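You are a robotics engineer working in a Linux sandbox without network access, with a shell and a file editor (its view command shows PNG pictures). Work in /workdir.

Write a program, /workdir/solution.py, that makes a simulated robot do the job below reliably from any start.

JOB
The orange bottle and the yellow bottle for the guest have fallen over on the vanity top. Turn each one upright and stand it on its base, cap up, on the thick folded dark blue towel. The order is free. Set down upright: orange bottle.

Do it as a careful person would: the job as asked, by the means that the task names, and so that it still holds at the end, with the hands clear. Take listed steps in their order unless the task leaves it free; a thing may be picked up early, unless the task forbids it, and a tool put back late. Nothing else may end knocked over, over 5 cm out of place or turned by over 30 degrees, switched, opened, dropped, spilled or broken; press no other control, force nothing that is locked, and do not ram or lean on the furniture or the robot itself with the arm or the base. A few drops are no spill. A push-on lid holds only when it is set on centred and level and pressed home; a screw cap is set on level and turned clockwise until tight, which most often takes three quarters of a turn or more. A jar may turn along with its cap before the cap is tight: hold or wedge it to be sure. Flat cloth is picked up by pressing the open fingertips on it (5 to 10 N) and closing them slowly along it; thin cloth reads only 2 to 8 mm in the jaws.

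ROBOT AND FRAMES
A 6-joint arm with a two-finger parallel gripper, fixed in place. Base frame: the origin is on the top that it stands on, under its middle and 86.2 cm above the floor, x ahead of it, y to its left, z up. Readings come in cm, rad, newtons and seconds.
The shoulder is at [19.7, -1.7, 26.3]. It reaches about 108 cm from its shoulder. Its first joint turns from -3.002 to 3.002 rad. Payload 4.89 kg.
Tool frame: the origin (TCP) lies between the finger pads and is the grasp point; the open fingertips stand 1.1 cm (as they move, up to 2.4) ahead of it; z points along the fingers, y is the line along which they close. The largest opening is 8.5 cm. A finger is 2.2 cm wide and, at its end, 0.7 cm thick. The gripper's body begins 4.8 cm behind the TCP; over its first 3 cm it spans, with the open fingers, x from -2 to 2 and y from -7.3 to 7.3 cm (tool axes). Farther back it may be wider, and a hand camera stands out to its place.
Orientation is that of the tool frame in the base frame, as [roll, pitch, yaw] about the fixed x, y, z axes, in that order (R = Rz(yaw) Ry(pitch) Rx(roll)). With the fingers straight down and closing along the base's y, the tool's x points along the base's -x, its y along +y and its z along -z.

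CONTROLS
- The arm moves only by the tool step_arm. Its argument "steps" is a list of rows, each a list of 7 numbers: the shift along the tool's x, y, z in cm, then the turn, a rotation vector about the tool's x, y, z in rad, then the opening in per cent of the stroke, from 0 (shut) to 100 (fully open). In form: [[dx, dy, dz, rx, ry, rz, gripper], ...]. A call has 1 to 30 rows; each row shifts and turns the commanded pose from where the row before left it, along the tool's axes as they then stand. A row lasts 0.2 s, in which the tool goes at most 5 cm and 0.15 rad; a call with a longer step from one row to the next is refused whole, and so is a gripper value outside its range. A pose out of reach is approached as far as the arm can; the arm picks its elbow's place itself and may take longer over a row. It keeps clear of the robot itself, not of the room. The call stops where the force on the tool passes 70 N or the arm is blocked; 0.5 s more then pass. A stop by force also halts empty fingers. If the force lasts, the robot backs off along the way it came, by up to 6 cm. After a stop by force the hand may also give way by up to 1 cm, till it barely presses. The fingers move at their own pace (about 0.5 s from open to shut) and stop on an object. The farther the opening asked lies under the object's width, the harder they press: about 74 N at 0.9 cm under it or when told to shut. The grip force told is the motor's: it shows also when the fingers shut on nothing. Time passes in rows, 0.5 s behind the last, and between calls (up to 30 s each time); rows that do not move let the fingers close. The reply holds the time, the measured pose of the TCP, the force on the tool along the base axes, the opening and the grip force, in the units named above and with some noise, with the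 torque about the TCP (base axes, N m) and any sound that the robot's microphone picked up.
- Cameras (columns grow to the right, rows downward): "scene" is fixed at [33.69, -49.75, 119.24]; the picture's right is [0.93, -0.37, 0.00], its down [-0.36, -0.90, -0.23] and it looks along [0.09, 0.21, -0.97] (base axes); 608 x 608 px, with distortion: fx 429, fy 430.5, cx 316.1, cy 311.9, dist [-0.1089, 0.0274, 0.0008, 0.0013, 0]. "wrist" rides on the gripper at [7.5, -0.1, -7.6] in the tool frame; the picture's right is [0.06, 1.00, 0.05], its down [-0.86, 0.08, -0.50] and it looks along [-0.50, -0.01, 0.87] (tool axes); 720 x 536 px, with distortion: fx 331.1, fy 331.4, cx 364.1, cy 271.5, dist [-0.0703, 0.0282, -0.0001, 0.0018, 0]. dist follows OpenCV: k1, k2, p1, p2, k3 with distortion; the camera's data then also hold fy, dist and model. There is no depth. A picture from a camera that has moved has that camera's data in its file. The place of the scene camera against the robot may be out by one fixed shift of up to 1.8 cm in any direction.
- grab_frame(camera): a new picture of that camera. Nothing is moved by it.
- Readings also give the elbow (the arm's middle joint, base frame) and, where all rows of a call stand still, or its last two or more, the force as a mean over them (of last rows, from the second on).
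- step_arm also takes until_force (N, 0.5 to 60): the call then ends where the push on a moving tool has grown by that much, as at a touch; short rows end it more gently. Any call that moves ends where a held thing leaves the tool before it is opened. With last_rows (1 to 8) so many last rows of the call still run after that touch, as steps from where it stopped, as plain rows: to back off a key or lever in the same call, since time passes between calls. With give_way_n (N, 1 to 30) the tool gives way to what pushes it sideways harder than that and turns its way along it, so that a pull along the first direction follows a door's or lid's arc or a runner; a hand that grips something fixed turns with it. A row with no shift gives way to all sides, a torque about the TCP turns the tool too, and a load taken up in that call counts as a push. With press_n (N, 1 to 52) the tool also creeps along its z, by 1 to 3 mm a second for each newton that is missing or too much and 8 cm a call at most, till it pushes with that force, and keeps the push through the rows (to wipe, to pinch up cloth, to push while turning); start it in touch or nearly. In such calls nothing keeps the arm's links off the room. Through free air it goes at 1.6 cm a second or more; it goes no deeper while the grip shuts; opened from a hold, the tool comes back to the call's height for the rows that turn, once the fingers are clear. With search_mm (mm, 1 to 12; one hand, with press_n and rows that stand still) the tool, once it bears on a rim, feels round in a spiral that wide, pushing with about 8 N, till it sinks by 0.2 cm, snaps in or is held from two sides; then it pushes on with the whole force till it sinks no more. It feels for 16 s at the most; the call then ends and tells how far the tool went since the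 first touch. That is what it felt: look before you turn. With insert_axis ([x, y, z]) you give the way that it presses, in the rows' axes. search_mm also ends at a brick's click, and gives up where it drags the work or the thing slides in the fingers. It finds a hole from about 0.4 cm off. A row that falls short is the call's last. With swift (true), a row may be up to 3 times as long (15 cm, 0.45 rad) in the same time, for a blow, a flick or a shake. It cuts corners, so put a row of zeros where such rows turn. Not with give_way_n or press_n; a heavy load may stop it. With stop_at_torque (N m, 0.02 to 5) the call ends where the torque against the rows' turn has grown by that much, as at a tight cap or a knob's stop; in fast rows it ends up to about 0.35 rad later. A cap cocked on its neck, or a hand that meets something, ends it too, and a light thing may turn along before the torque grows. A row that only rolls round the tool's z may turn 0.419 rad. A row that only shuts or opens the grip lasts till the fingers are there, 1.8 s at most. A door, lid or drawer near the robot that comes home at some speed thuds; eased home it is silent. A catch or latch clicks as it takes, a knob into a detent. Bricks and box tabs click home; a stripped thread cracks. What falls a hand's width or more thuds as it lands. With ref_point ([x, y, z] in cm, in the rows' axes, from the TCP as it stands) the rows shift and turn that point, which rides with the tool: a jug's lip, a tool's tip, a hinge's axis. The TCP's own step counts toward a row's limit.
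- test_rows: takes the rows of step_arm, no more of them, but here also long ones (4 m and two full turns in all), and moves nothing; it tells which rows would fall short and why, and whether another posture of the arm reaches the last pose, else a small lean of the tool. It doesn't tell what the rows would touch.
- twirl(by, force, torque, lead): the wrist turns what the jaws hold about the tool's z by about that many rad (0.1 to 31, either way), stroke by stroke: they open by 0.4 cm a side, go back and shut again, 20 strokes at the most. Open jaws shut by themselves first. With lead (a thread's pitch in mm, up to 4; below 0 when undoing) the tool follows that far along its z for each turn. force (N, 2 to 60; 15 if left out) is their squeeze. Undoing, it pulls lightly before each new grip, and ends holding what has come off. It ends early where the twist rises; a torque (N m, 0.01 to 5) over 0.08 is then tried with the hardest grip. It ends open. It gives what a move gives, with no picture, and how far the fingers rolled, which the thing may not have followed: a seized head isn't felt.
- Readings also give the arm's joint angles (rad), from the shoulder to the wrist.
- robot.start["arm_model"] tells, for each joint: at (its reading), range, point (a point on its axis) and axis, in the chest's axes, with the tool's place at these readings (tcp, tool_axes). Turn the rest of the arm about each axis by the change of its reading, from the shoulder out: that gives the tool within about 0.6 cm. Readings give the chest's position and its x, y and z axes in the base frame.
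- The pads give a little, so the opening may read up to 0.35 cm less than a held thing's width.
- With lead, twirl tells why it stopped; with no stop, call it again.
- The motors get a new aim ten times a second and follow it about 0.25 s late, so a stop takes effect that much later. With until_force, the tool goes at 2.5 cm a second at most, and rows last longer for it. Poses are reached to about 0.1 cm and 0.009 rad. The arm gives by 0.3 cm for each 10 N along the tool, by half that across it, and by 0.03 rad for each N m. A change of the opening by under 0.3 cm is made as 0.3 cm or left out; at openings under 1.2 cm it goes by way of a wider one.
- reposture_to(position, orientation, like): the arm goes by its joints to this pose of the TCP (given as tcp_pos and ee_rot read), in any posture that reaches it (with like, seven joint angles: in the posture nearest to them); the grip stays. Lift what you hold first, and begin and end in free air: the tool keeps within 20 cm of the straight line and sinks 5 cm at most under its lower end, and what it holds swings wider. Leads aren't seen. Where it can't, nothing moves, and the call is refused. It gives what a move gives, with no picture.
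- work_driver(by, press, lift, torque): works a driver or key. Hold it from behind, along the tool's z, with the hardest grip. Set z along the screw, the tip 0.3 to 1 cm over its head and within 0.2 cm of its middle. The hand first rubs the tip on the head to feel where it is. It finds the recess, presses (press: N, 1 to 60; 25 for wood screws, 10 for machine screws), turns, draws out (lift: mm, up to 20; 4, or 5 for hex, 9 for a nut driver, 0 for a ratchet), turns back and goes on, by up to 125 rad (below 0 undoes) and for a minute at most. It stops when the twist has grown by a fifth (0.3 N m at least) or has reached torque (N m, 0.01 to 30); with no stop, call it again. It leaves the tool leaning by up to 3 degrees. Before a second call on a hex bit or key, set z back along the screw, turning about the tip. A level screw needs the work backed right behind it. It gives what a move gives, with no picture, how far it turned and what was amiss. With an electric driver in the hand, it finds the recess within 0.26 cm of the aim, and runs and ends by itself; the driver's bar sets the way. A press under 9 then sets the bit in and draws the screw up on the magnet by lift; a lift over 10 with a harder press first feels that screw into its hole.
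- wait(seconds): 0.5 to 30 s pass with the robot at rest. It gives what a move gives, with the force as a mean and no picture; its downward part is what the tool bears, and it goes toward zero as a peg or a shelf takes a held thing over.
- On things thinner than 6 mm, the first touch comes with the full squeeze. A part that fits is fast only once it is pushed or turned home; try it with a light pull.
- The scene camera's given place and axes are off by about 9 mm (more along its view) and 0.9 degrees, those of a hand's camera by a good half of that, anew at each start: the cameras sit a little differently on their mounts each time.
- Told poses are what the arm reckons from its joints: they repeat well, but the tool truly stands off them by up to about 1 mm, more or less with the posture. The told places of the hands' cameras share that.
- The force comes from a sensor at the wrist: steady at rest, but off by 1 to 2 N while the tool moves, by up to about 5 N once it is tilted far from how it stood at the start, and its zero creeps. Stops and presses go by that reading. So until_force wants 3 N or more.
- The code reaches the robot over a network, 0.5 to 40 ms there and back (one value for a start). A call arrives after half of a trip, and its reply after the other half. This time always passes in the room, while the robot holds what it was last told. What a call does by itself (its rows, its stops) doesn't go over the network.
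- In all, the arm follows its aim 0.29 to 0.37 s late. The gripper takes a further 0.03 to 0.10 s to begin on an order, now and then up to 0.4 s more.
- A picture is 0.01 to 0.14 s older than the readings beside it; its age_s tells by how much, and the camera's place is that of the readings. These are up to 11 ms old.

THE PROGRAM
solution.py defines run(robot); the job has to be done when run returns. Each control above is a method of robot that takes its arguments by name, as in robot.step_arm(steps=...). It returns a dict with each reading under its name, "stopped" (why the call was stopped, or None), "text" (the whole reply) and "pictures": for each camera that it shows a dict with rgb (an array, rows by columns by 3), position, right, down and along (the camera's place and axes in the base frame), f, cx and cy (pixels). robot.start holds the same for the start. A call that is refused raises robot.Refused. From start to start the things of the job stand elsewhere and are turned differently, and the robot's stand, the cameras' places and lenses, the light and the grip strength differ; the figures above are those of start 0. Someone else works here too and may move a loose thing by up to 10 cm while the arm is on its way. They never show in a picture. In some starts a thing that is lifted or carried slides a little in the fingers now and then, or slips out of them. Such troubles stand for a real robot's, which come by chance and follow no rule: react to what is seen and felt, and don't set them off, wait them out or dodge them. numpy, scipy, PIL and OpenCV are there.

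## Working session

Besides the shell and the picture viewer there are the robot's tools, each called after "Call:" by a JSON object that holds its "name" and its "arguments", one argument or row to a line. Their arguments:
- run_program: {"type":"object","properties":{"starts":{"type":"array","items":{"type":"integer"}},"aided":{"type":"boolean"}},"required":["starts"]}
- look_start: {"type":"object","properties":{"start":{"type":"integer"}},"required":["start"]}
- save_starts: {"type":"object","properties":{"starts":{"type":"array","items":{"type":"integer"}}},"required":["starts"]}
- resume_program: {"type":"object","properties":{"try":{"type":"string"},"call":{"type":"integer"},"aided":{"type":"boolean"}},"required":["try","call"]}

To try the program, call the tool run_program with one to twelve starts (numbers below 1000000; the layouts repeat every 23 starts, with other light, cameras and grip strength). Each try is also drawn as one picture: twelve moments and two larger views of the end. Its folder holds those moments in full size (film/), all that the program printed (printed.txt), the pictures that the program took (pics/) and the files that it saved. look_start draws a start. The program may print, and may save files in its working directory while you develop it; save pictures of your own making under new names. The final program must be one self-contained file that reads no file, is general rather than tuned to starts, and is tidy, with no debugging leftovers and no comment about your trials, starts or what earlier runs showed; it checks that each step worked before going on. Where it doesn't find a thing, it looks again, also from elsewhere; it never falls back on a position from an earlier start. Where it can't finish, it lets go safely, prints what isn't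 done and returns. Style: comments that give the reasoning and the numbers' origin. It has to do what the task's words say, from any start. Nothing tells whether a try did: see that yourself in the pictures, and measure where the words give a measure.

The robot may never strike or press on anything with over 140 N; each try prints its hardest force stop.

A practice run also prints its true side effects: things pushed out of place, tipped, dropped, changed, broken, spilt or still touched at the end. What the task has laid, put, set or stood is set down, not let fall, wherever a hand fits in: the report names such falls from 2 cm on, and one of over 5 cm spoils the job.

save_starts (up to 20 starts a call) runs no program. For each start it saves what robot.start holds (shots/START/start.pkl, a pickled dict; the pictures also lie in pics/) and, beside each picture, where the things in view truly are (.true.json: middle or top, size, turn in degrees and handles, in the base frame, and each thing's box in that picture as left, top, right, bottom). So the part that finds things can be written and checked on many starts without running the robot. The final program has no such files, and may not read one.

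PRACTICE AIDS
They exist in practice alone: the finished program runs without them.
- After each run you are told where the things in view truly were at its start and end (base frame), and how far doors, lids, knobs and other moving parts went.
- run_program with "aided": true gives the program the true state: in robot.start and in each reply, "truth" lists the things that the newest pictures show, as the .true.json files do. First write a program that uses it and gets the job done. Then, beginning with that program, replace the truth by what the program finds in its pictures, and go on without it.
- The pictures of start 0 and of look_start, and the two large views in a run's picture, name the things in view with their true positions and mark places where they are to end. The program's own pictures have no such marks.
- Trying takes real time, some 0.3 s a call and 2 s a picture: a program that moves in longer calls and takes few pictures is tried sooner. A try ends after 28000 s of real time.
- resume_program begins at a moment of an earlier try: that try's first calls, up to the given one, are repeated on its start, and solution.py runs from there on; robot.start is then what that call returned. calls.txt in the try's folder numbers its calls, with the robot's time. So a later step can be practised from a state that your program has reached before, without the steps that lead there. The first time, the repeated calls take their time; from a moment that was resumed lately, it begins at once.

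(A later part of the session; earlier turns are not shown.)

```bash
cd /workdir && wc -l src/*.py && cat build.sh && cat src/g_job.py
```

```text
   163 src/a_geo.py
   267 src/b_view.py
   328 src/c_bottle.py
   261 src/d_room.py
   336 src/e_plan.py
    96 src/f_arm.py
   591 src/g_job.py
  2042 total
#!/bin/bash
cd /workdir; if [ "$1" = final ]; then cat src/*.py > solution.py; else cat src/*.py dev/hook.py $2 > solution.py; fi; python -m py_compile solution.py


# --------------------------------------------------------------------- job

SHAPES = (YELLOW, ORANGE)  # the broader one first: its flat face finds the surer rest against the other
PRESS = 8.0  # this much more than a bottle's weight packs the soft towel into a seat
LID_PRESS = 45.0  # a flip lid snaps shut under about 35 on its middle
# The fingertips' way for a lid that is wide open, in bottle lengths out from and over the top of the shut lid:
# down beside it, up the arc of its rim till it stands upright, over the rim, and along that arc down again.
LID_STROKE = np.array([(0.45, 0.3), (0.45, -0.07), (0.4, -0.02), (0.36, 0.03), (0.28, 0.09), (0.19, 0.11),
                       (0.19, 0.22), (0.03, 0.14), (-0.07, 0.05), (-0.07, 0.2)])
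UPRIGHT = 14 * DEG  # with more lean a bottle's weight is no longer over its foot: it has fallen
MOST_COST = 14.0  # a plan that costs more would take the arm over a centimetre into something
MOST_MOVES = 40  # the job takes three; the rest are for mishaps
MOST_REGRIPS = 8  # after so many, a loose hold has to do


def other(shape):
    return YELLOW if shape is ORANGE else ORANGE


class Load:
    """The bottle in the jaws.

    slip tells how it sits there, against a square hold: slid along and across
    itself, turned between the pads, and askew to them.
    """

    def __init__(self, bottle, skew, view):
        self.bottle, self.width = bottle, view.width
        self.plumb = bottle.lean < UPRIGHT  # whether it has hung upright all the time, with nothing to turn it
        self.weight = 3.0  # a usual weight, until it has been lifted
        self.taken_at = None  # the tool's pose at which it can be put back on the top
        self.square = bottle.pose.inverse() @ view.tool
        self.hand = hand_balls(view.tool.inverse() @ view.pose, view.width)[FINGER_BALLS:]
        pixels, rays = view.rays_into_jaws()
        shown = bottle.shape.cells_at(self.square.apply(rays[:, 0]) / bottle.length) == 0
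        self.pixels, self.rays = pixels[shown], rays[shown]
        # On its flat faces the jaws turn it square; on its edges they may leave some of the skew with which they met it.
        self.flat = abs(self.square.R[1, 1]) > 0.5
        slips = np.outer(np.linspace(0, 0 if self.flat else skew, 21), [0, 0, 0, 1])
        self.slip = slips[np.argmin(self.wrong(slips, view).sum(1) + 40 * np.abs(slips[:, 3]))]
        self.trust = np.where(self.wrong(self.slip[None], view)[0] > 0, 0.3, 1.0)  # less where the model errs
        self.give = self.widths(self.slip[None])[0] - view.width

    def holds(self, slips):
        along, across, turned, skew = slips.T[..., None]
        inward = unit(level(self.square.R[:, 2]))
        return Pose(self.square.p + along * UP + across * inward,
                    turn(skew * inward) @ self.square.R @ turn(turned * [0, 1, 0]))

    @property
    def hold(self):
        """The tool's pose in the bottle's frame."""
        return self.holds(self.slip)

    def loose(self, exact):
        """Whether it has slid out to the fingertips, or, for exact work, to its neck, where it may swivel."""
        along, across, turned, _ = self.slip
        return across < -1.2 or (exact and (along > 2.75 or abs(turned) > 6 * DEG))

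    def held_by(self, tool):
        return self.bottle.at(tool @ self.hold.inverse())

    def widths(self, slips):
        """The jaws' opening for each slip; the pads are 2.2 wide."""
        shape, length, skew = self.bottle.shape, self.bottle.length, slips[:, 3]
        pad = self.holds(slips).apply(grid_of([-1, 0, 1], [0], np.linspace(-1.6, 1.6, 5)).reshape(-1, 3))
        square = 2 * length * shape.depth(pad / length, int(self.flat)).max(1)
        return square / np.cos(skew) + 2.2 * np.abs(skew)

    def wrong(self, slips, view):
        """For each slip and pixel, how far the picture denies it. Dark pixels tell nothing of the colour."""
        shape, length = self.bottle.shape, self.bottle.length
        coloured = view.sample(view.colour(shape.colour), self.pixels) > 0.5
        lit = np.interp(view.sample(view.balanced().max(2), self.pixels), (0.08, 0.2), (0, 1))
        looks = np.array([shape.meets_colour(hold.apply(self.rays) / length) for hold in self.holds(slips)])
        return (looks != coloured) * np.maximum(coloured, lit)

    def costs(self, slips, view):
        """How badly each slip explains picture and opening; a change has to explain the more, the larger it is."""
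        change = slips - self.slip
        costs = self.wrong(slips, view) @ self.trust
        costs += 25 * np.maximum(np.abs(self.widths(slips) - self.give - view.width) - 0.05, 0)
        costs += 20 * np.maximum(-ball_gaps(placed(self.holds(slips), self.hand), self.bottle.balls()) - 0.3, 0)
        costs += 3 * change.any(1) + np.abs(change) @ [0.7, 2, 80 if self.plumb else 28, 300 if self.flat else 60]
        return costs + 4 * np.maximum(-change[:, 0], 0)  # it hardly ever slides up

    def track(self, view):
        """Find the slip that fits this view: many random ones, the best of which are varied ever less."""
        random = np.random.default_rng(0)
        slips = self.slip + random.normal(0, [0, 0.8, 0.06 if self.plumb else 0.25, 0.02], (500, 4))
        slips[:, 0] = random.random(500) ** 2 * (self.bottle.length - self.square.p[2])
        for spread in (1, 0.8, 0.6, 0.4, 0.3, 0.2):
            slips[-1] = self.slip
            slips = np.repeat(slips[np.argsort(self.costs(slips, view))[:15]], 12, 0)
            noise = random.normal(0, spread, slips.shape) * [0.5, 0.5, 0.07, 0.04]
            noise[::12] = 0
            slips += noise * (random.random(slips.shape) < 0.6)
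        self.slip = slips[self.costs(slips, view).argmin()]


class Job:
    def __init__(self, robot):
        self.arm = Arm(robot)
        self.room = Room(self.arm.overview(), self.arm.told_camera)
        self.calibrated = False
        self.sights = {}  # for each shape, the views in which it was last found
        self.missed = {}  # for each shape that a look did not find, the bottle as it was expected
        self.checked = set()  # the shapes that have been looked for since the hand last went for a bottle
        self.blocked = []  # tool poses at which the hand met something
        self.load = None
        self.regrips = 0
        self.layings = 0
        self.doubtful_lids = set()  # the shapes whose flip lid has slid past a pad, which may have caught its thumb tab

    # Moving and looking

    def go(self, path, pace, **guard):
        """Follow a path, at whose end the hand has to arrive."""
        stopped = self.arm.follow(path, pace, **guard)
        distance, angle = self.arm.pose.off(path[-1])
        if stopped or distance > 1.0 or angle > 4 * DEG:
            self.check_grip()
            if self.load and "left the tool" in str(stopped):
                raise Slid("the bottle slid in the fingers")
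            self.blocked.append(self.arm.pose)
            raise Trouble(f"the hand ended {distance:.1f} cm short of its goal ({stopped or 'not stopped'})")

    def slide(self, goal, pace, **guard):
        self.go(line(self.arm.pose, goal), pace, **guard)

    def travel(self, goal):
        """Go round everything to a pose: briskly through free air, slowly and feeling where it gets tight."""
        load = (self.load.bottle, self.load.hold) if self.load else ()
        found = route(self.room, self.arm.pose, goal, self.arm.width, *load)
        if not found:
            raise Trouble("there is no clear way for the hand")
        _, path, crowding = found
        if load:
            self.load.plumb &= max(self.load.held_by(tool).lean for tool in path) < UPRIGHT
        tight = ndimage.maximum_filter1d(crowding, 5)[1:] > 0.3
        cuts = [0, *np.nonzero(np.diff(tight))[0] + 1, len(tight)]
        for begin, end in zip(cuts, cuts[1:]):
            if tight[begin]:
                self.go(path[begin:end + 1], 1.0, until_force=15)
            else:
                self.go(path[begin:end + 1], 3.0 if load else 4.5)
        self.arm.rest()

    def watch(self, eye, target, twist=0.0):
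        with contextlib.suppress(Trouble):  # a picture from as far as the hand got will do
            self.travel(watch_pose(self.room, eye, target, twist))
        return self.arm.look()

    def survey(self, offset):
        """Look over the whole top within reach, and map it."""
        room, arm = self.room, self.arm
        if self.calibrated and room.towel is None:  # the last survey may have gone the wrong way
            room.vanity, room.side = find_vanity(arm.overview())
            room.field = None
        # The camera zigzags, so that no straight edge runs along all of its steps, and the hand twists.
        zigzag = np.array([0, -7, 7, 0, -7, 7, 0, -7, 7, -1]) + offset
        twists = (0.8, 0.5, 0.1, -0.3, -0.6, -0.6, -0.3, 0.1, 0.3, 0.0)
        stops = [([26 + 58 * part, 12 + 12 * part + aside, 52], [14 + 84 * part, 24 + 8 * part, 10 * part], twist)
                 for part, aside, twist in zip(np.linspace(0, 1, len(zigzag)), zigzag, twists)]
        views = [self.watch(room.at(eye), room.at(target), twist) for eye, target, twist in reversed(stops)]
        if not self.calibrated:
            arm.seat, self.calibrated = calibrate(views), True
            room.camera = arm.told_camera @ arm.seat
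            for view in views:
                view.pose = view.told @ arm.seat
        room.take_in(surface_points(views))
        self.study(views, (-8, 122), (-6, room.MIRROR))

    def look_round(self, place):
        """Look at what is near a place, from four sides."""
        target = level(place) + UP * np.clip(place[2], 8, 16)
        sides = np.arctan2(*(place - HUB)[1::-1]) + np.array([-125, -45, 45, 125]) * DEG
        eyes = target + 22 * heading(sides) + 30 * UP
        if np.linalg.norm(eyes[-1] - self.arm.pose.p) < np.linalg.norm(eyes[0] - self.arm.pose.p):
            eyes = eyes[::-1]
        views = [self.watch(eye, target) for eye in eyes]
        x, y, _ = self.room.local(place)
        self.study(views, (x - 26, x + 26), (max(y - 26, -6), min(y + 26, self.room.MIRROR)))

    def study(self, views, along, across):
        """Find bottles and towel in this part of the top; a bottle that was there and is not found counts as missing."""
        room = self.room

        def cells(step, heights):
            return room.at(grid_of(np.arange(*along, step), np.arange(*across, step), room.table + np.array(heights)))

        def covered(place, margin):
            x, y, _ = room.local(place)
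            return along[0] + margin < x < along[1] - margin and across[0] < y < across[1] - margin

        for shape in SHAPES:
            if shape not in room.bottles or covered(room.bottles[shape].middle, 8):
                self.checked.add(shape)
                known = self.missed[shape] = room.bottles.pop(shape, self.missed.get(shape))
                bottle = known and known.confirmed(room.sights_of(known, views))
                if not bottle:
                    unhidden = [view.without(room.bottles.values(), shape.colour) for view in views]
                    bottle = find_bottle(shape, unhidden, cells(1.5, np.arange(1, 32, 1.5)), known and known.length)
                if bottle:
                    room.bottles[shape], self.sights[shape] = bottle, room.sights_of(bottle, views)
        views = [view.without(room.bottles.values()) for view in views]
        if room.towel is None or covered(room.towel.pose.p, 16):
            towel = find_towel(views, cells(0.5, [Towel.THICKNESS / 2])[:, :, 0])
            # Bottles and their shadows may hide much of it, so it has moved only if it shows outside its old place.
            if towel and not (room.towel and room.towel.covers(towel)):
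                room.towel = towel
        room.map()
        room.map_bare(views, cells(0.5, [0.0])[:, :, 0])

    def stands(self, shape):
        """Whether this bottle was last seen upright on the towel."""
        bottle, towel = self.room.bottles.get(shape), self.room.towel
        return bool(bottle and towel and bottle.lean < UPRIGHT and towel.inside(bottle.pose.p) > 1.5
                    and bottle.pose.p[2] < towel.pose.p[2] + 1)

    # Taking a bottle

    def choose(self, bottle, plans):
        """The best of these grips and standing poses for which the robot confirms the whole way."""
        def cost(plan):
            offsets = [pose.off(met) for pose in (plan[1].take, plan[2] @ plan[1].hold) for met in self.blocked]
            return plan[0] + 0.7 * sum(distance < STAND_OFF and angle < 8 * DEG for distance, angle in offsets)

        least, best, ways_there = MOST_COST, None, {}
        for plan in sorted(plans, key=cost):
            if cost(plan) > least:
                break
            _, grip, stand = plan
            if grip.take not in ways_there:
                ways_there[grip.take] = route(self.room, self.arm.pose, grip.take.backed(STAND_OFF), OPEN)
            there, down = ways_there[grip.take], stand @ grip.hold
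            lifted = grip.take.shifted(grip.lift)
            carry = there and route(self.room, lifted, arrival(down), grip.width, bottle, grip.hold)
            if carry and cost(plan) + carry[0] < least and self.arm.can_follow(Pose.join(
                    [there[1][10::10], grip.take, carry[1][::5], down.shifted(-UP), down.backed(STAND_OFF)])):
                least, best = cost(plan) + carry[0], (grip, stand)
        if best is None:
            raise NoWay(f"no way was found to move the {bottle.shape.colour} bottle")
        return best

    def confirm(self, bottle):
        """The bottle as a new, close picture and the earlier ones show it; it has to be where it was."""
        view = self.arm.look()
        views = [view] + self.sights[bottle.shape]
        seen = bottle.fitted(views, NEAR)
        if seen.gap_to(bottle) > 2.0 or seen.match([view]) < FAIR_MATCH:
            raise Trouble(f"the {bottle.shape.colour} bottle is not where it was")
        self.room.bottles[bottle.shape], self.sights[bottle.shape] = seen, views
        return seen

    def take(self, bottle, grip, exact=False):
        """Grip the bottle and lift it."""
        arm = self.arm
        self.checked.clear()
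        self.travel(grip.take.backed(STAND_OFF))
        seen = self.confirm(bottle)
        change = seen.pose @ bottle.pose.inverse()
        place = change.apply(grip.take.p)
        place[2] = max(place[2], min(grip.take.p[2] - 0.2, self.room.table + 3))
        take = Pose(place, turn(UP * turn_vector(change.R)) @ grip.take.R)
        before = take.backed(STAND_OFF - 1)
        self.go(Pose.join([line(arm.pose, before), line(before, take)]), 0.5, until_force=7)
< truncated lines 281-307 >
...ose.apply(height * UP)) * [1, 0, 1])
        skew = squaring @ R @ unit(level(R.T @ tool.R[:, 2]))
        return Load(bottle.at(Pose(gripped - height * R[:, 2], R)), skew, arm.look())

    def check_grip(self):
        if self.load and self.arm.width < 0.8 * self.load.width:
            self.arm.rest()  # for the jaws to shut, if they are empty
        if self.load and self.arm.width < 0.4:
            load, self.load = self.load, None
            self.room.bottles[load.bottle.shape] = load.held_by(self.arm.pose)
            if load.flat:
                self.doubtful_lids.add(load.bottle.shape)
            raise Trouble(f"the {load.bottle.shape.colour} bottle has slipped out of the fingers")

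    def check_hold(self):
        """Make sure that the bottle is still held, and note how it sits in the fingers."""
        self.check_grip()
        self.load.track(self.arm.look())
        self.check_lid(self.load.hold.p[2])

    def check_lid(self, height):
        """Note whether the pads, at this height on the held bottle, have reached its lid."""
        if height > self.load.bottle.length - 1.0:
            self.doubtful_lids.add(self.load.bottle.shape)

    def check_firm(self, exact):
        """Give up a loose hold for a new one."""
        if self.load.loose(exact) and self.regrips < MOST_REGRIPS:
            self.regrips += 1
            raise Trouble("the bottle slid too far in the fingers")

    # Standing it up

    def carry(self, grip, stand, over):
        """Bring the held bottle to a pose over the one in which it is to stand, however it slides in the fingers."""
        load = self.load
        allowed = max(stand_costs(self.room, load.bottle, grip, stand)[0] + 0.5, 1.0)

        def check_room():
            if stand_costs(self.room, load.bottle, load, stand)[0] > allowed:
                raise Trouble("as the bottle now sits in the fingers, the arm has no room to set it down")

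        for _ in range(3):
            check_room()
            with contextlib.suppress(Slid):
                self.travel(arrival(stand @ load.hold))
            self.check_hold()
            if self.arm.pose.off(arrival(stand @ load.hold))[0] < 4.5:
                break
        for _ in range(3):
            check_room()
            with contextlib.suppress(Slid):
                self.slide(over @ load.hold, 1.0, until_force=15)
            self.arm.rest()
            self.check_hold()
            if load.held_by(self.arm.pose).gap_to(load.bottle.at(over)) < 0.5:
                break

    def withdraw(self, bottle):
        """Draw the open hand away from a bottle."""
        self.room.bottles[bottle.shape], self.sights[bottle.shape] = bottle, []
        self.go(reachable(line(self.arm.pose, self.arm.pose.backed(STAND_OFF))), 1.2)
        self.arm.grip(OPEN)

    def lower(self, goal, pace=0.12):
        """Go toward this pose until something bears the bottle, and tell whether it does."""
        for _ in range(4):  # a jolt can stop the hand too, so a stop counts only if it comes again at once
            before = self.arm.pose
            stopped = self.arm.follow(reachable(line(before, goal)), pace, until_force=self.load.weight + 3)
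            self.check_grip()
            if not stopped or self.arm.pose.off(before)[0] < 0.4:
                break
        return bool(stopped)

    def open_up(self):
        """Let go of a bottle on something hard: a little at first, for it to settle between the fingers."""
        self.load = None
        for opening in (self.arm.width + 0.5, self.arm.width + 1.5, OPEN):
            self.arm.grip(opening)

    def set_on_top(self, grip, stand):
        """Set the held bottle down on the hard top."""
        arm, load = self.arm, self.load
        self.carry(grip, stand, stand.shifted(HOVER * UP))
        if not (self.lower(stand.shifted(1.5 * UP) @ load.hold, 0.5) or self.lower(stand.shifted(-5 * UP) @ load.hold)):
            raise Trouble("the bottle did not come down on the top")
        foot = load.held_by(arm.pose).pose
        self.check_lid(arm.pose.p[2] - self.room.table)
        self.open_up()
        bottle = load.bottle.at(Pose([*foot.p[:2], stand.p[2]], axes_from(stand.R[:, 2], foot.R[:, 0])))
        self.withdraw(bottle)
        self.confirm(bottle)

    def seat(self, way_down):
        """Press the bottle into the towel along these poses, then ease off until the towel bears just its weight."""
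        arm, load, room = self.arm, self.load, self.room
        free = arm.rest()
        way_down = Pose.join([way_down, way_down[-1].shifted(-5 * UP)])
        arm.follow(Pose.join([arm.pose, way_down @ load.hold]), 0.4, until_force=load.weight + PRESS)
        push = arm.rest() - free
        self.check_hold()
        if push < 1.5 or load.held_by(arm.pose).pose.p[2] > room.towel.pose.p[2] + 1:
            self.blocked.append(arm.pose)
            raise Trouble("the bottle did not come down on the towel")
        for _ in range(8):
            if abs(push - load.weight) < 0.4:
                break
            # The push doubles with each 0.35 cm or so.
            ease = np.clip(0.5 * np.log(max(push, 0.5) / load.weight), -0.3, 0.7)
            self.slide(arm.pose.shifted(ease * UP), 0.2)
            push = arm.rest() - free

    def let_go(self, bottle, steadying, palm_step):
        """Ease fingers and palm off a seated bottle by small steps, from the pose in which they steady it.

        On the soft towel a bottle topples if it is let go at once, but it stays once it has come to rest.
        If it follows the hand instead, it is set right again.
        """
        arm, width = self.arm, max(self.arm.width, self.load.width)
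        self.load = None
        away = -unit(level(steadying.R[:, 2]))
        for _ in range(4):
            arm.grip(width + 0.4)
            arm.follow(line(arm.pose, steadying), 0.2, until_force=6)
            for wider in (0.75, 1.1):
                arm.follow(line(arm.pose, arm.pose.shifted(palm_step * away)), 0.03)
                arm.rest(1.5)
                arm.grip(width + wider)
            arm.rest(1.5)
            trace, before = bottle.traced(arm.look(), 0.8), arm.pose
            arm.grip(width + 2.1)
            arm.follow(line(before, before.shifted(0.8 * away)), 0.05)
            arm.rest(1.5)
            view = arm.look()
            # At the hand's height it has stayed, or has followed either finger, the palm, or both.
            moves = [back * away + aside * before.R[:, 1] for back in (0, 0.8) for aside in (0, 0.5, -0.5)]
            stayed, *followed = [trace.at(trace.pose.shifted(move)).match([view], 0.15) for move in moves]
            if stayed > max(followed) - 0.1:
                break
        arm.grip(roomy(width))
        self.withdraw(bottle)

    def shut_lid(self, shape):
        """Press the flip lid of a bottle that stands on the hard top home, with the shut fingertips."""
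        arm, bottle = self.arm, self.room.bottles[shape]
        self.doubtful_lids.discard(shape)
        twists = np.arange(0, 360, 30) * DEG
        tools = Pose(level(bottle.middle) + (self.room.table + shape.top * bottle.length + finger_tip(0)) * UP,
                     turn(np.outer(twists, UP)) @ axes_from(-UP, bottle.pose.R[:, 1]))
        costs = pose_costs(self.room, [(tools, 0, None), (tools.backed(STAND_OFF), 0, None)], bottle)
        tool = tools[np.argmin(costs + np.sin(twists) ** 2)]  # with their width from hinge to tab
        self.travel(tool.backed(STAND_OFF))
        if bottle.overlap([arm.look()]) <= 0:
            raise Trouble(f"the {shape.colour} bottle is not where it was")
        arm.grip(0)
        for side in np.outer((0, 1, -1), unit(level(bottle.pose.R[:, 1]))):  # the hinge is over one of the flat faces
            if side.any():
                stroke = tool.shifted(bottle.length * LID_STROKE @ [side, UP])
                self.go(Pose.join([arm.pose, tool.backed(STAND_OFF), stroke]), 0.35, until_force=15)
            self.slide(tool.backed(4), 0.5, until_force=15)  # an open lid stands up to 4 high
            arm.follow(line(arm.pose, tool.backed(-2)), 0.21, until_force=LID_PRESS)
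            # Pressed with 10 N, the arm gives by 0.3; the spout under the lid is 0.9 lower than its top.
            shut = arm.pose.p[2] - tool.p[2] > -0.45
            arm.follow(line(arm.pose, arm.pose.backed(3)), 0.15)  # gently, as the bottle may have tipped a little
            if shut:
                break
        self.withdraw(bottle)
        self.look_round(bottle.middle)

    def stand_on_top(self, shape):
        room, bottle = self.room, self.room.bottles[shape]
        plans = plans_for_top(room, bottle, grips_for(room, bottle))
        if bottle.lean > 45 * DEG:
            plans += plans_for_laying(room, bottle, DETOUR * (1 + self.layings))
        grip, stand = self.choose(bottle, plans)
        self.take(bottle, grip)
        self.set_on_top(grip, stand)
        self.layings += bottle.at(stand).lean > 45 * DEG

    def stand_first(self, shape):
        bottle = self.room.bottles[shape]
        second = self.room.bottles.get(other(shape), bottle)
        grip, stand = self.choose(bottle, plans_for_first(self.room, bottle, second))
        self.take(bottle, grip)
        over = stand.shifted((SINK + HOVER) * UP)
        self.carry(grip, stand, over)
        self.room.dents.append(stand.p)
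        self.seat(line(over, stand))
        self.let_go(self.load.held_by(self.arm.pose), self.arm.pose, 0.0)
        self.look_round(self.room.bottles[shape].middle)

    def stand_second(self, shape):
        bottle, first = self.room.bottles[shape], self.room.bottles[other(shape)]
        grip, stand = self.choose(bottle, plans_for_second(self.room, bottle, first))
        self.take(bottle, grip, exact=True)
        bottle = self.load.bottle
        way_down = Pose.join([beside(first, bottle, stand.R, rise) for rise in np.linspace(SINK + HOVER, 0, 9)])
        stand = way_down[-1]
        self.carry(grip, stand, way_down[0])
        self.check_firm(exact=True)
        self.seat(way_down)
        # The palm takes the first bottle's thrust, and rights it a little, till both have settled.
        hold = grip.hold.shifted(min(self.load.hold.p[2] - grip.hold.p[2], 1.5) * UP)
        nudge = (palm_gaps(bottle, hold) + NUDGE) * unit(level(hold.R[:, 2]))
        self.let_go(bottle.at(stand), stand @ hold.shifted(nudge), 0.15)
        self.look_round((first.middle + self.room.bottles[shape].middle) / 2)

    # Deciding what to do next

    def next_move(self):
        """The move that the bottles call for as they were last seen, and the bottle to be moved; None if there is none."""
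        room = self.room
        done = [shape for shape in SHAPES if self.stands(shape)]
        left = [shape for shape in SHAPES if shape in room.bottles and shape not in done]
        if not left or room.towel is None:
            return None
        if done and room.towel.inside(room.bottles[left[0]].points()).max() > -1.0:
            return self.stand_on_top, done[0]  # alone, it would topple as the other is taken off the towel
        for shape in left:
            if room.bottles[shape].lean > UPRIGHT:
                return self.stand_on_top, shape
        for shape in done + left:
            if shape in self.doubtful_lids:
                return self.shut_lid if room.on_top(room.bottles[shape]) else self.stand_on_top, shape
        if not done:
            return self.stand_first, left[0]
        first = room.bottles[done[0]]
        side = leaning_side(first)
        # With too little lean it may topple the other way; leaning sideways, it may slide off the second's edge.
        sound = side @ first.axis > 2 * DEG and abs(np.cross(UP, side) @ first.axis) < (2.4 + 0.6 * len(room.dents)) * DEG
        if not (sound and plans_for_second(room, room.bottles[left[0]], first)):
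            return self.stand_first, done[0]
        return self.stand_second, left[0]

    def put_down(self):
        """Be rid of the held bottle: put it back, stand it on the bare top, or lower it till something bears it."""
        arm, load = self.arm, self.load
        if load.taken_at is None or arm.pose.off(load.taken_at.shifted(LIFT / 2 * UP))[0] > LIFT / 2 + 0.5:
            arm.follow(reachable(line(arm.pose, arm.pose.shifted(LIFT * UP))), 0.5, until_force=15)
            grip = Grip(0.0, arm.pose, 0 * UP, load.hold, load.width)
            for _, _, stand in plans_for_top(self.room, load.held_by(arm.pose), [grip])[::4]:
                if self.load:
                    with contextlib.suppress(Trouble):
                        self.set_on_top(grip, stand)
            lowest = arm.pose.shifted((self.room.table - arm.pose.p[2]) * UP)
        else:
            lowest = load.taken_at.shifted(-UP)
        if self.load:
            self.lower(lowest, 0.2)
            self.room.bottles[load.bottle.shape] = load.held_by(arm.pose)
            self.open_up()

    def recover(self, shape):
        """Get the hand free, and look for the bottle that it was after."""
        arm, room = self.arm, self.room
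        if self.load:
            with contextlib.suppress(Trouble):
                self.put_down()
        bottle = room.bottles[shape]
        arm.grip(OPEN)
        if np.linalg.norm(arm.pose.p - bottle.middle) < 0.6 * bottle.length:
            arm.follow(reachable(line(arm.pose, arm.pose.backed(STAND_OFF))), 1.0, until_force=15)
        self.look_round(bottle.middle)

    def do(self):
        """Work until both bottles are seen to stand on the towel; gives the last trouble met."""
        room, trouble, stuck = self.room, None, 0
        for _ in range(MOST_MOVES):
            for shape in SHAPES:
                if self.stands(shape) and shape not in self.checked:  # it may have toppled meanwhile
                    self.look_round(room.bottles[shape].middle)
            for offset in (0.0, 6.0, -5.0):  # each further survey looks from other places
                if room.towel is None or len(room.bottles) < len(SHAPES):
                    self.survey(offset)
            step = self.next_move()
            if step is None or stuck > 2:
                break
            move, shape = step
            if stuck:  # stood elsewhere and turned, the bottle may be easier to take
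                move = self.stand_on_top
            try:
                move(shape)
                stuck = 0
            except Trouble as error:
                trouble, stuck = error, stuck + 1 if isinstance(error, NoWay) else 0
                self.recover(shape)
        return trouble


def run(robot):
    job = Job(robot)
    trouble = job.do()
    for shape in SHAPES:
        if not job.stands(shape):
            why = trouble if shape in job.room.bottles and job.room.towel else "it or the towel was not found"
            print(f"Not done: the {shape.colour} bottle was not seen to stand on the towel ({why}).")
```

```bash
cd /workdir && sed -n 270,312p src/g_job.py && cat src/f_arm.py
```

```text
        empty = arm.rest()
        load = self.load = self.close_on(seen)
        load.taken_at = take if self.room.on_top(seen) else None
        with contextlib.suppress(Slid):
            if level(grip.lift).any():
                self.go(take.shifted([0 * UP, UP, UP + level(grip.lift)]), 0.4)
            self.slide(take.shifted(grip.lift), 1.2)
        load.weight = max(empty - arm.rest(), 1.5)  # the sensor is good to about 1 N
        self.check_hold()
        self.check_firm(exact)

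    def close_on(self, bottle):
        """Shut the jaws on a bottle, which they centre and turn square."""
        arm = self.arm
        arm.grip(0)
        tool, pose = arm.pose, bottle.pose
        if bottle.lean < 3 * DEG:  # it stands on a flat foot, straighter than pictures can tell
            pose = Pose(bottle.middle - 0.5 * bottle.length * UP, axes_from(UP, pose.R[:, 0]))
        height = pose.inverse().apply(tool.p)[2]
        across = pose.R.T @ tool.R[:, 1]
        k = np.abs(across[:2]).argmax()
        width = bottle.widths(height)[k]
        if not -0.8 < arm.width - width < 1.2:  # it reads wider while the bottle sits askew
            raise Trouble(f"the jaws shut to {arm.width:.1f} cm on a bottle of {width:.1f} cm")
        squaring = turn_between(np.sign(across[k]) * pose.R[:, k], tool.R[:, 1])
        R = turn(squaring) @ pose.R
        gripped = tool.apply(tool.inverse().apply(pose.apply(height * UP)) * [1, 0, 1])
        skew = squaring @ R @ unit(level(R.T @ tool.R[:, 2]))
        return Load(bottle.at(Pose(gripped - height * R[:, 2], R)), skew, arm.look())

    def check_grip(self):
        if self.load and self.arm.width < 0.8 * self.load.width:
            self.arm.rest()  # for the jaws to shut, if they are empty
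        if self.load and self.arm.width < 0.4:
            load, self.load = self.load, None
            self.room.bottles[load.bottle.shape] = load.held_by(self.arm.pose)
            if load.flat:
                self.doubtful_lids.add(load.bottle.shape)
            raise Trouble(f"the {load.bottle.shape.colour} bottle has slipped out of the fingers")

    def check_hold(self):
        """Make sure that the bottle is still held, and note how it sits in the fingers."""
        self.check_grip()


# --------------------------------------------------------------------- arm

class Trouble(Exception):
    """A step did not work out; the job goes on from a new look."""


class NoWay(Trouble):
    """The arm cannot make a move as things stand."""


class Slid(Trouble):
    """The robot stopped because the bottle moved in the fingers, which still hold it."""


def rows_along(poses, opening):
    """The rows of step_arm that lead from each of these poses to the next."""
    steps = poses[:-1].inverse() @ poses[1:]
    return np.column_stack([steps.p, turn_vector(steps.R), np.full(len(steps), opening)]).tolist()


def paced(path, pace):
    """Poses along a path, at most pace cm (and a like turn of tool and joints) apart, closer at both ends."""
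    steps = path[:-1].inverse() @ path[1:]
    turns = turn_vector(steps.R)
    joints = np.nan_to_num(np.abs(np.diff(joints_for(path), axis=0)).max(1))
    sizes = np.max([np.linalg.norm(steps.p, axis=1), 34 * np.linalg.norm(turns, axis=1), 25 * joints], axis=0)
    gone = np.concatenate([[0], np.cumsum(sizes + 1e-9)]) / pace
    rows = np.ones(int(np.ceil(gone[-1])))
    if pace > 1:
        rows = np.concatenate([[0.3, 0.65], rows[1:], [0.65, 0.3]])
    at = np.interp(np.concatenate([[0], np.cumsum(rows)]) / rows.sum() * gone[-1], gone, np.arange(len(gone)))
    k = np.minimum(at.astype(int), len(steps) - 1)
    part = (at - k)[:, None]
    return path[k] @ Pose(part * steps.p[k], turn(part * turns[k]))


class Arm:
    """The robot's controls, in poses and centimetres."""

    def __init__(self, robot):
        self.robot = robot
        self.reading = robot.start
        self.opening = 100.0  # per cent, as last asked
        self.seat = Pose(np.zeros(3), np.eye(3))
        self.told_camera = self.pose.inverse() @ self.look().told

    @property
    def pose(self):
        return Pose(self.reading["tcp_pos"], Rotation.from_euler("xyz", self.reading["ee_rot"]).as_matrix())

    @property
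    def width(self):
        return self.reading["gripper_width"]

    def look(self):
        view = View(self.robot.grab_frame(camera="wrist")["pictures"]["wrist"], self.pose, self.width)
        view.pose = view.told @ self.seat
        return view

    def overview(self):
        """The scene camera's view, less the arm itself."""
        q = np.delete(self.reading["joint angles"], 2)  # the third of the seven readings is no joint of this arm
        view = View(self.robot.grab_frame(camera="scene")["pictures"]["scene"])
        return view.without_balls(np.concatenate(arm_balls(q[None]), axis=1)[0])

    def rest(self, seconds=0.5):
        """Stand still; gives the mean upward force on the tool."""
        self.reading = self.robot.wait(seconds=seconds)
        return self.reading["mean force"][2]

    def grip(self, width):
        self.opening = float(np.clip(100 * width / OPEN, 0, 100))
        self.reading = self.robot.step_arm(steps=[[0, 0, 0, 0, 0, 0, self.opening]] * 3)

    def can_follow(self, poses):
        """Whether the robot itself expects to reach these poses, one after the other."""
        poses = poses[np.unique(np.linspace(0, len(poses) - 1, 28).round().astype(int))]
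        try:
            reply = self.robot.test_rows(steps=rows_along(Pose.join([self.pose, poses]), self.opening))
        except self.robot.Refused:
            return False
        return "row" not in str(reply.get("would fall short"))

    def follow(self, path, pace, **guard):
        """Go along a path at pace cm a row; gives why the robot stopped, if it did."""
        rows = rows_along(paced(path, pace), self.opening)
        for k in range(0, len(rows), 30):
            try:
                self.reading = self.robot.step_arm(steps=rows[k:k + 30], **guard)
            except self.robot.Refused as refusal:
                return str(refusal)
            if self.reading["stopped"]:
                return self.reading["stopped"]
        return None
```

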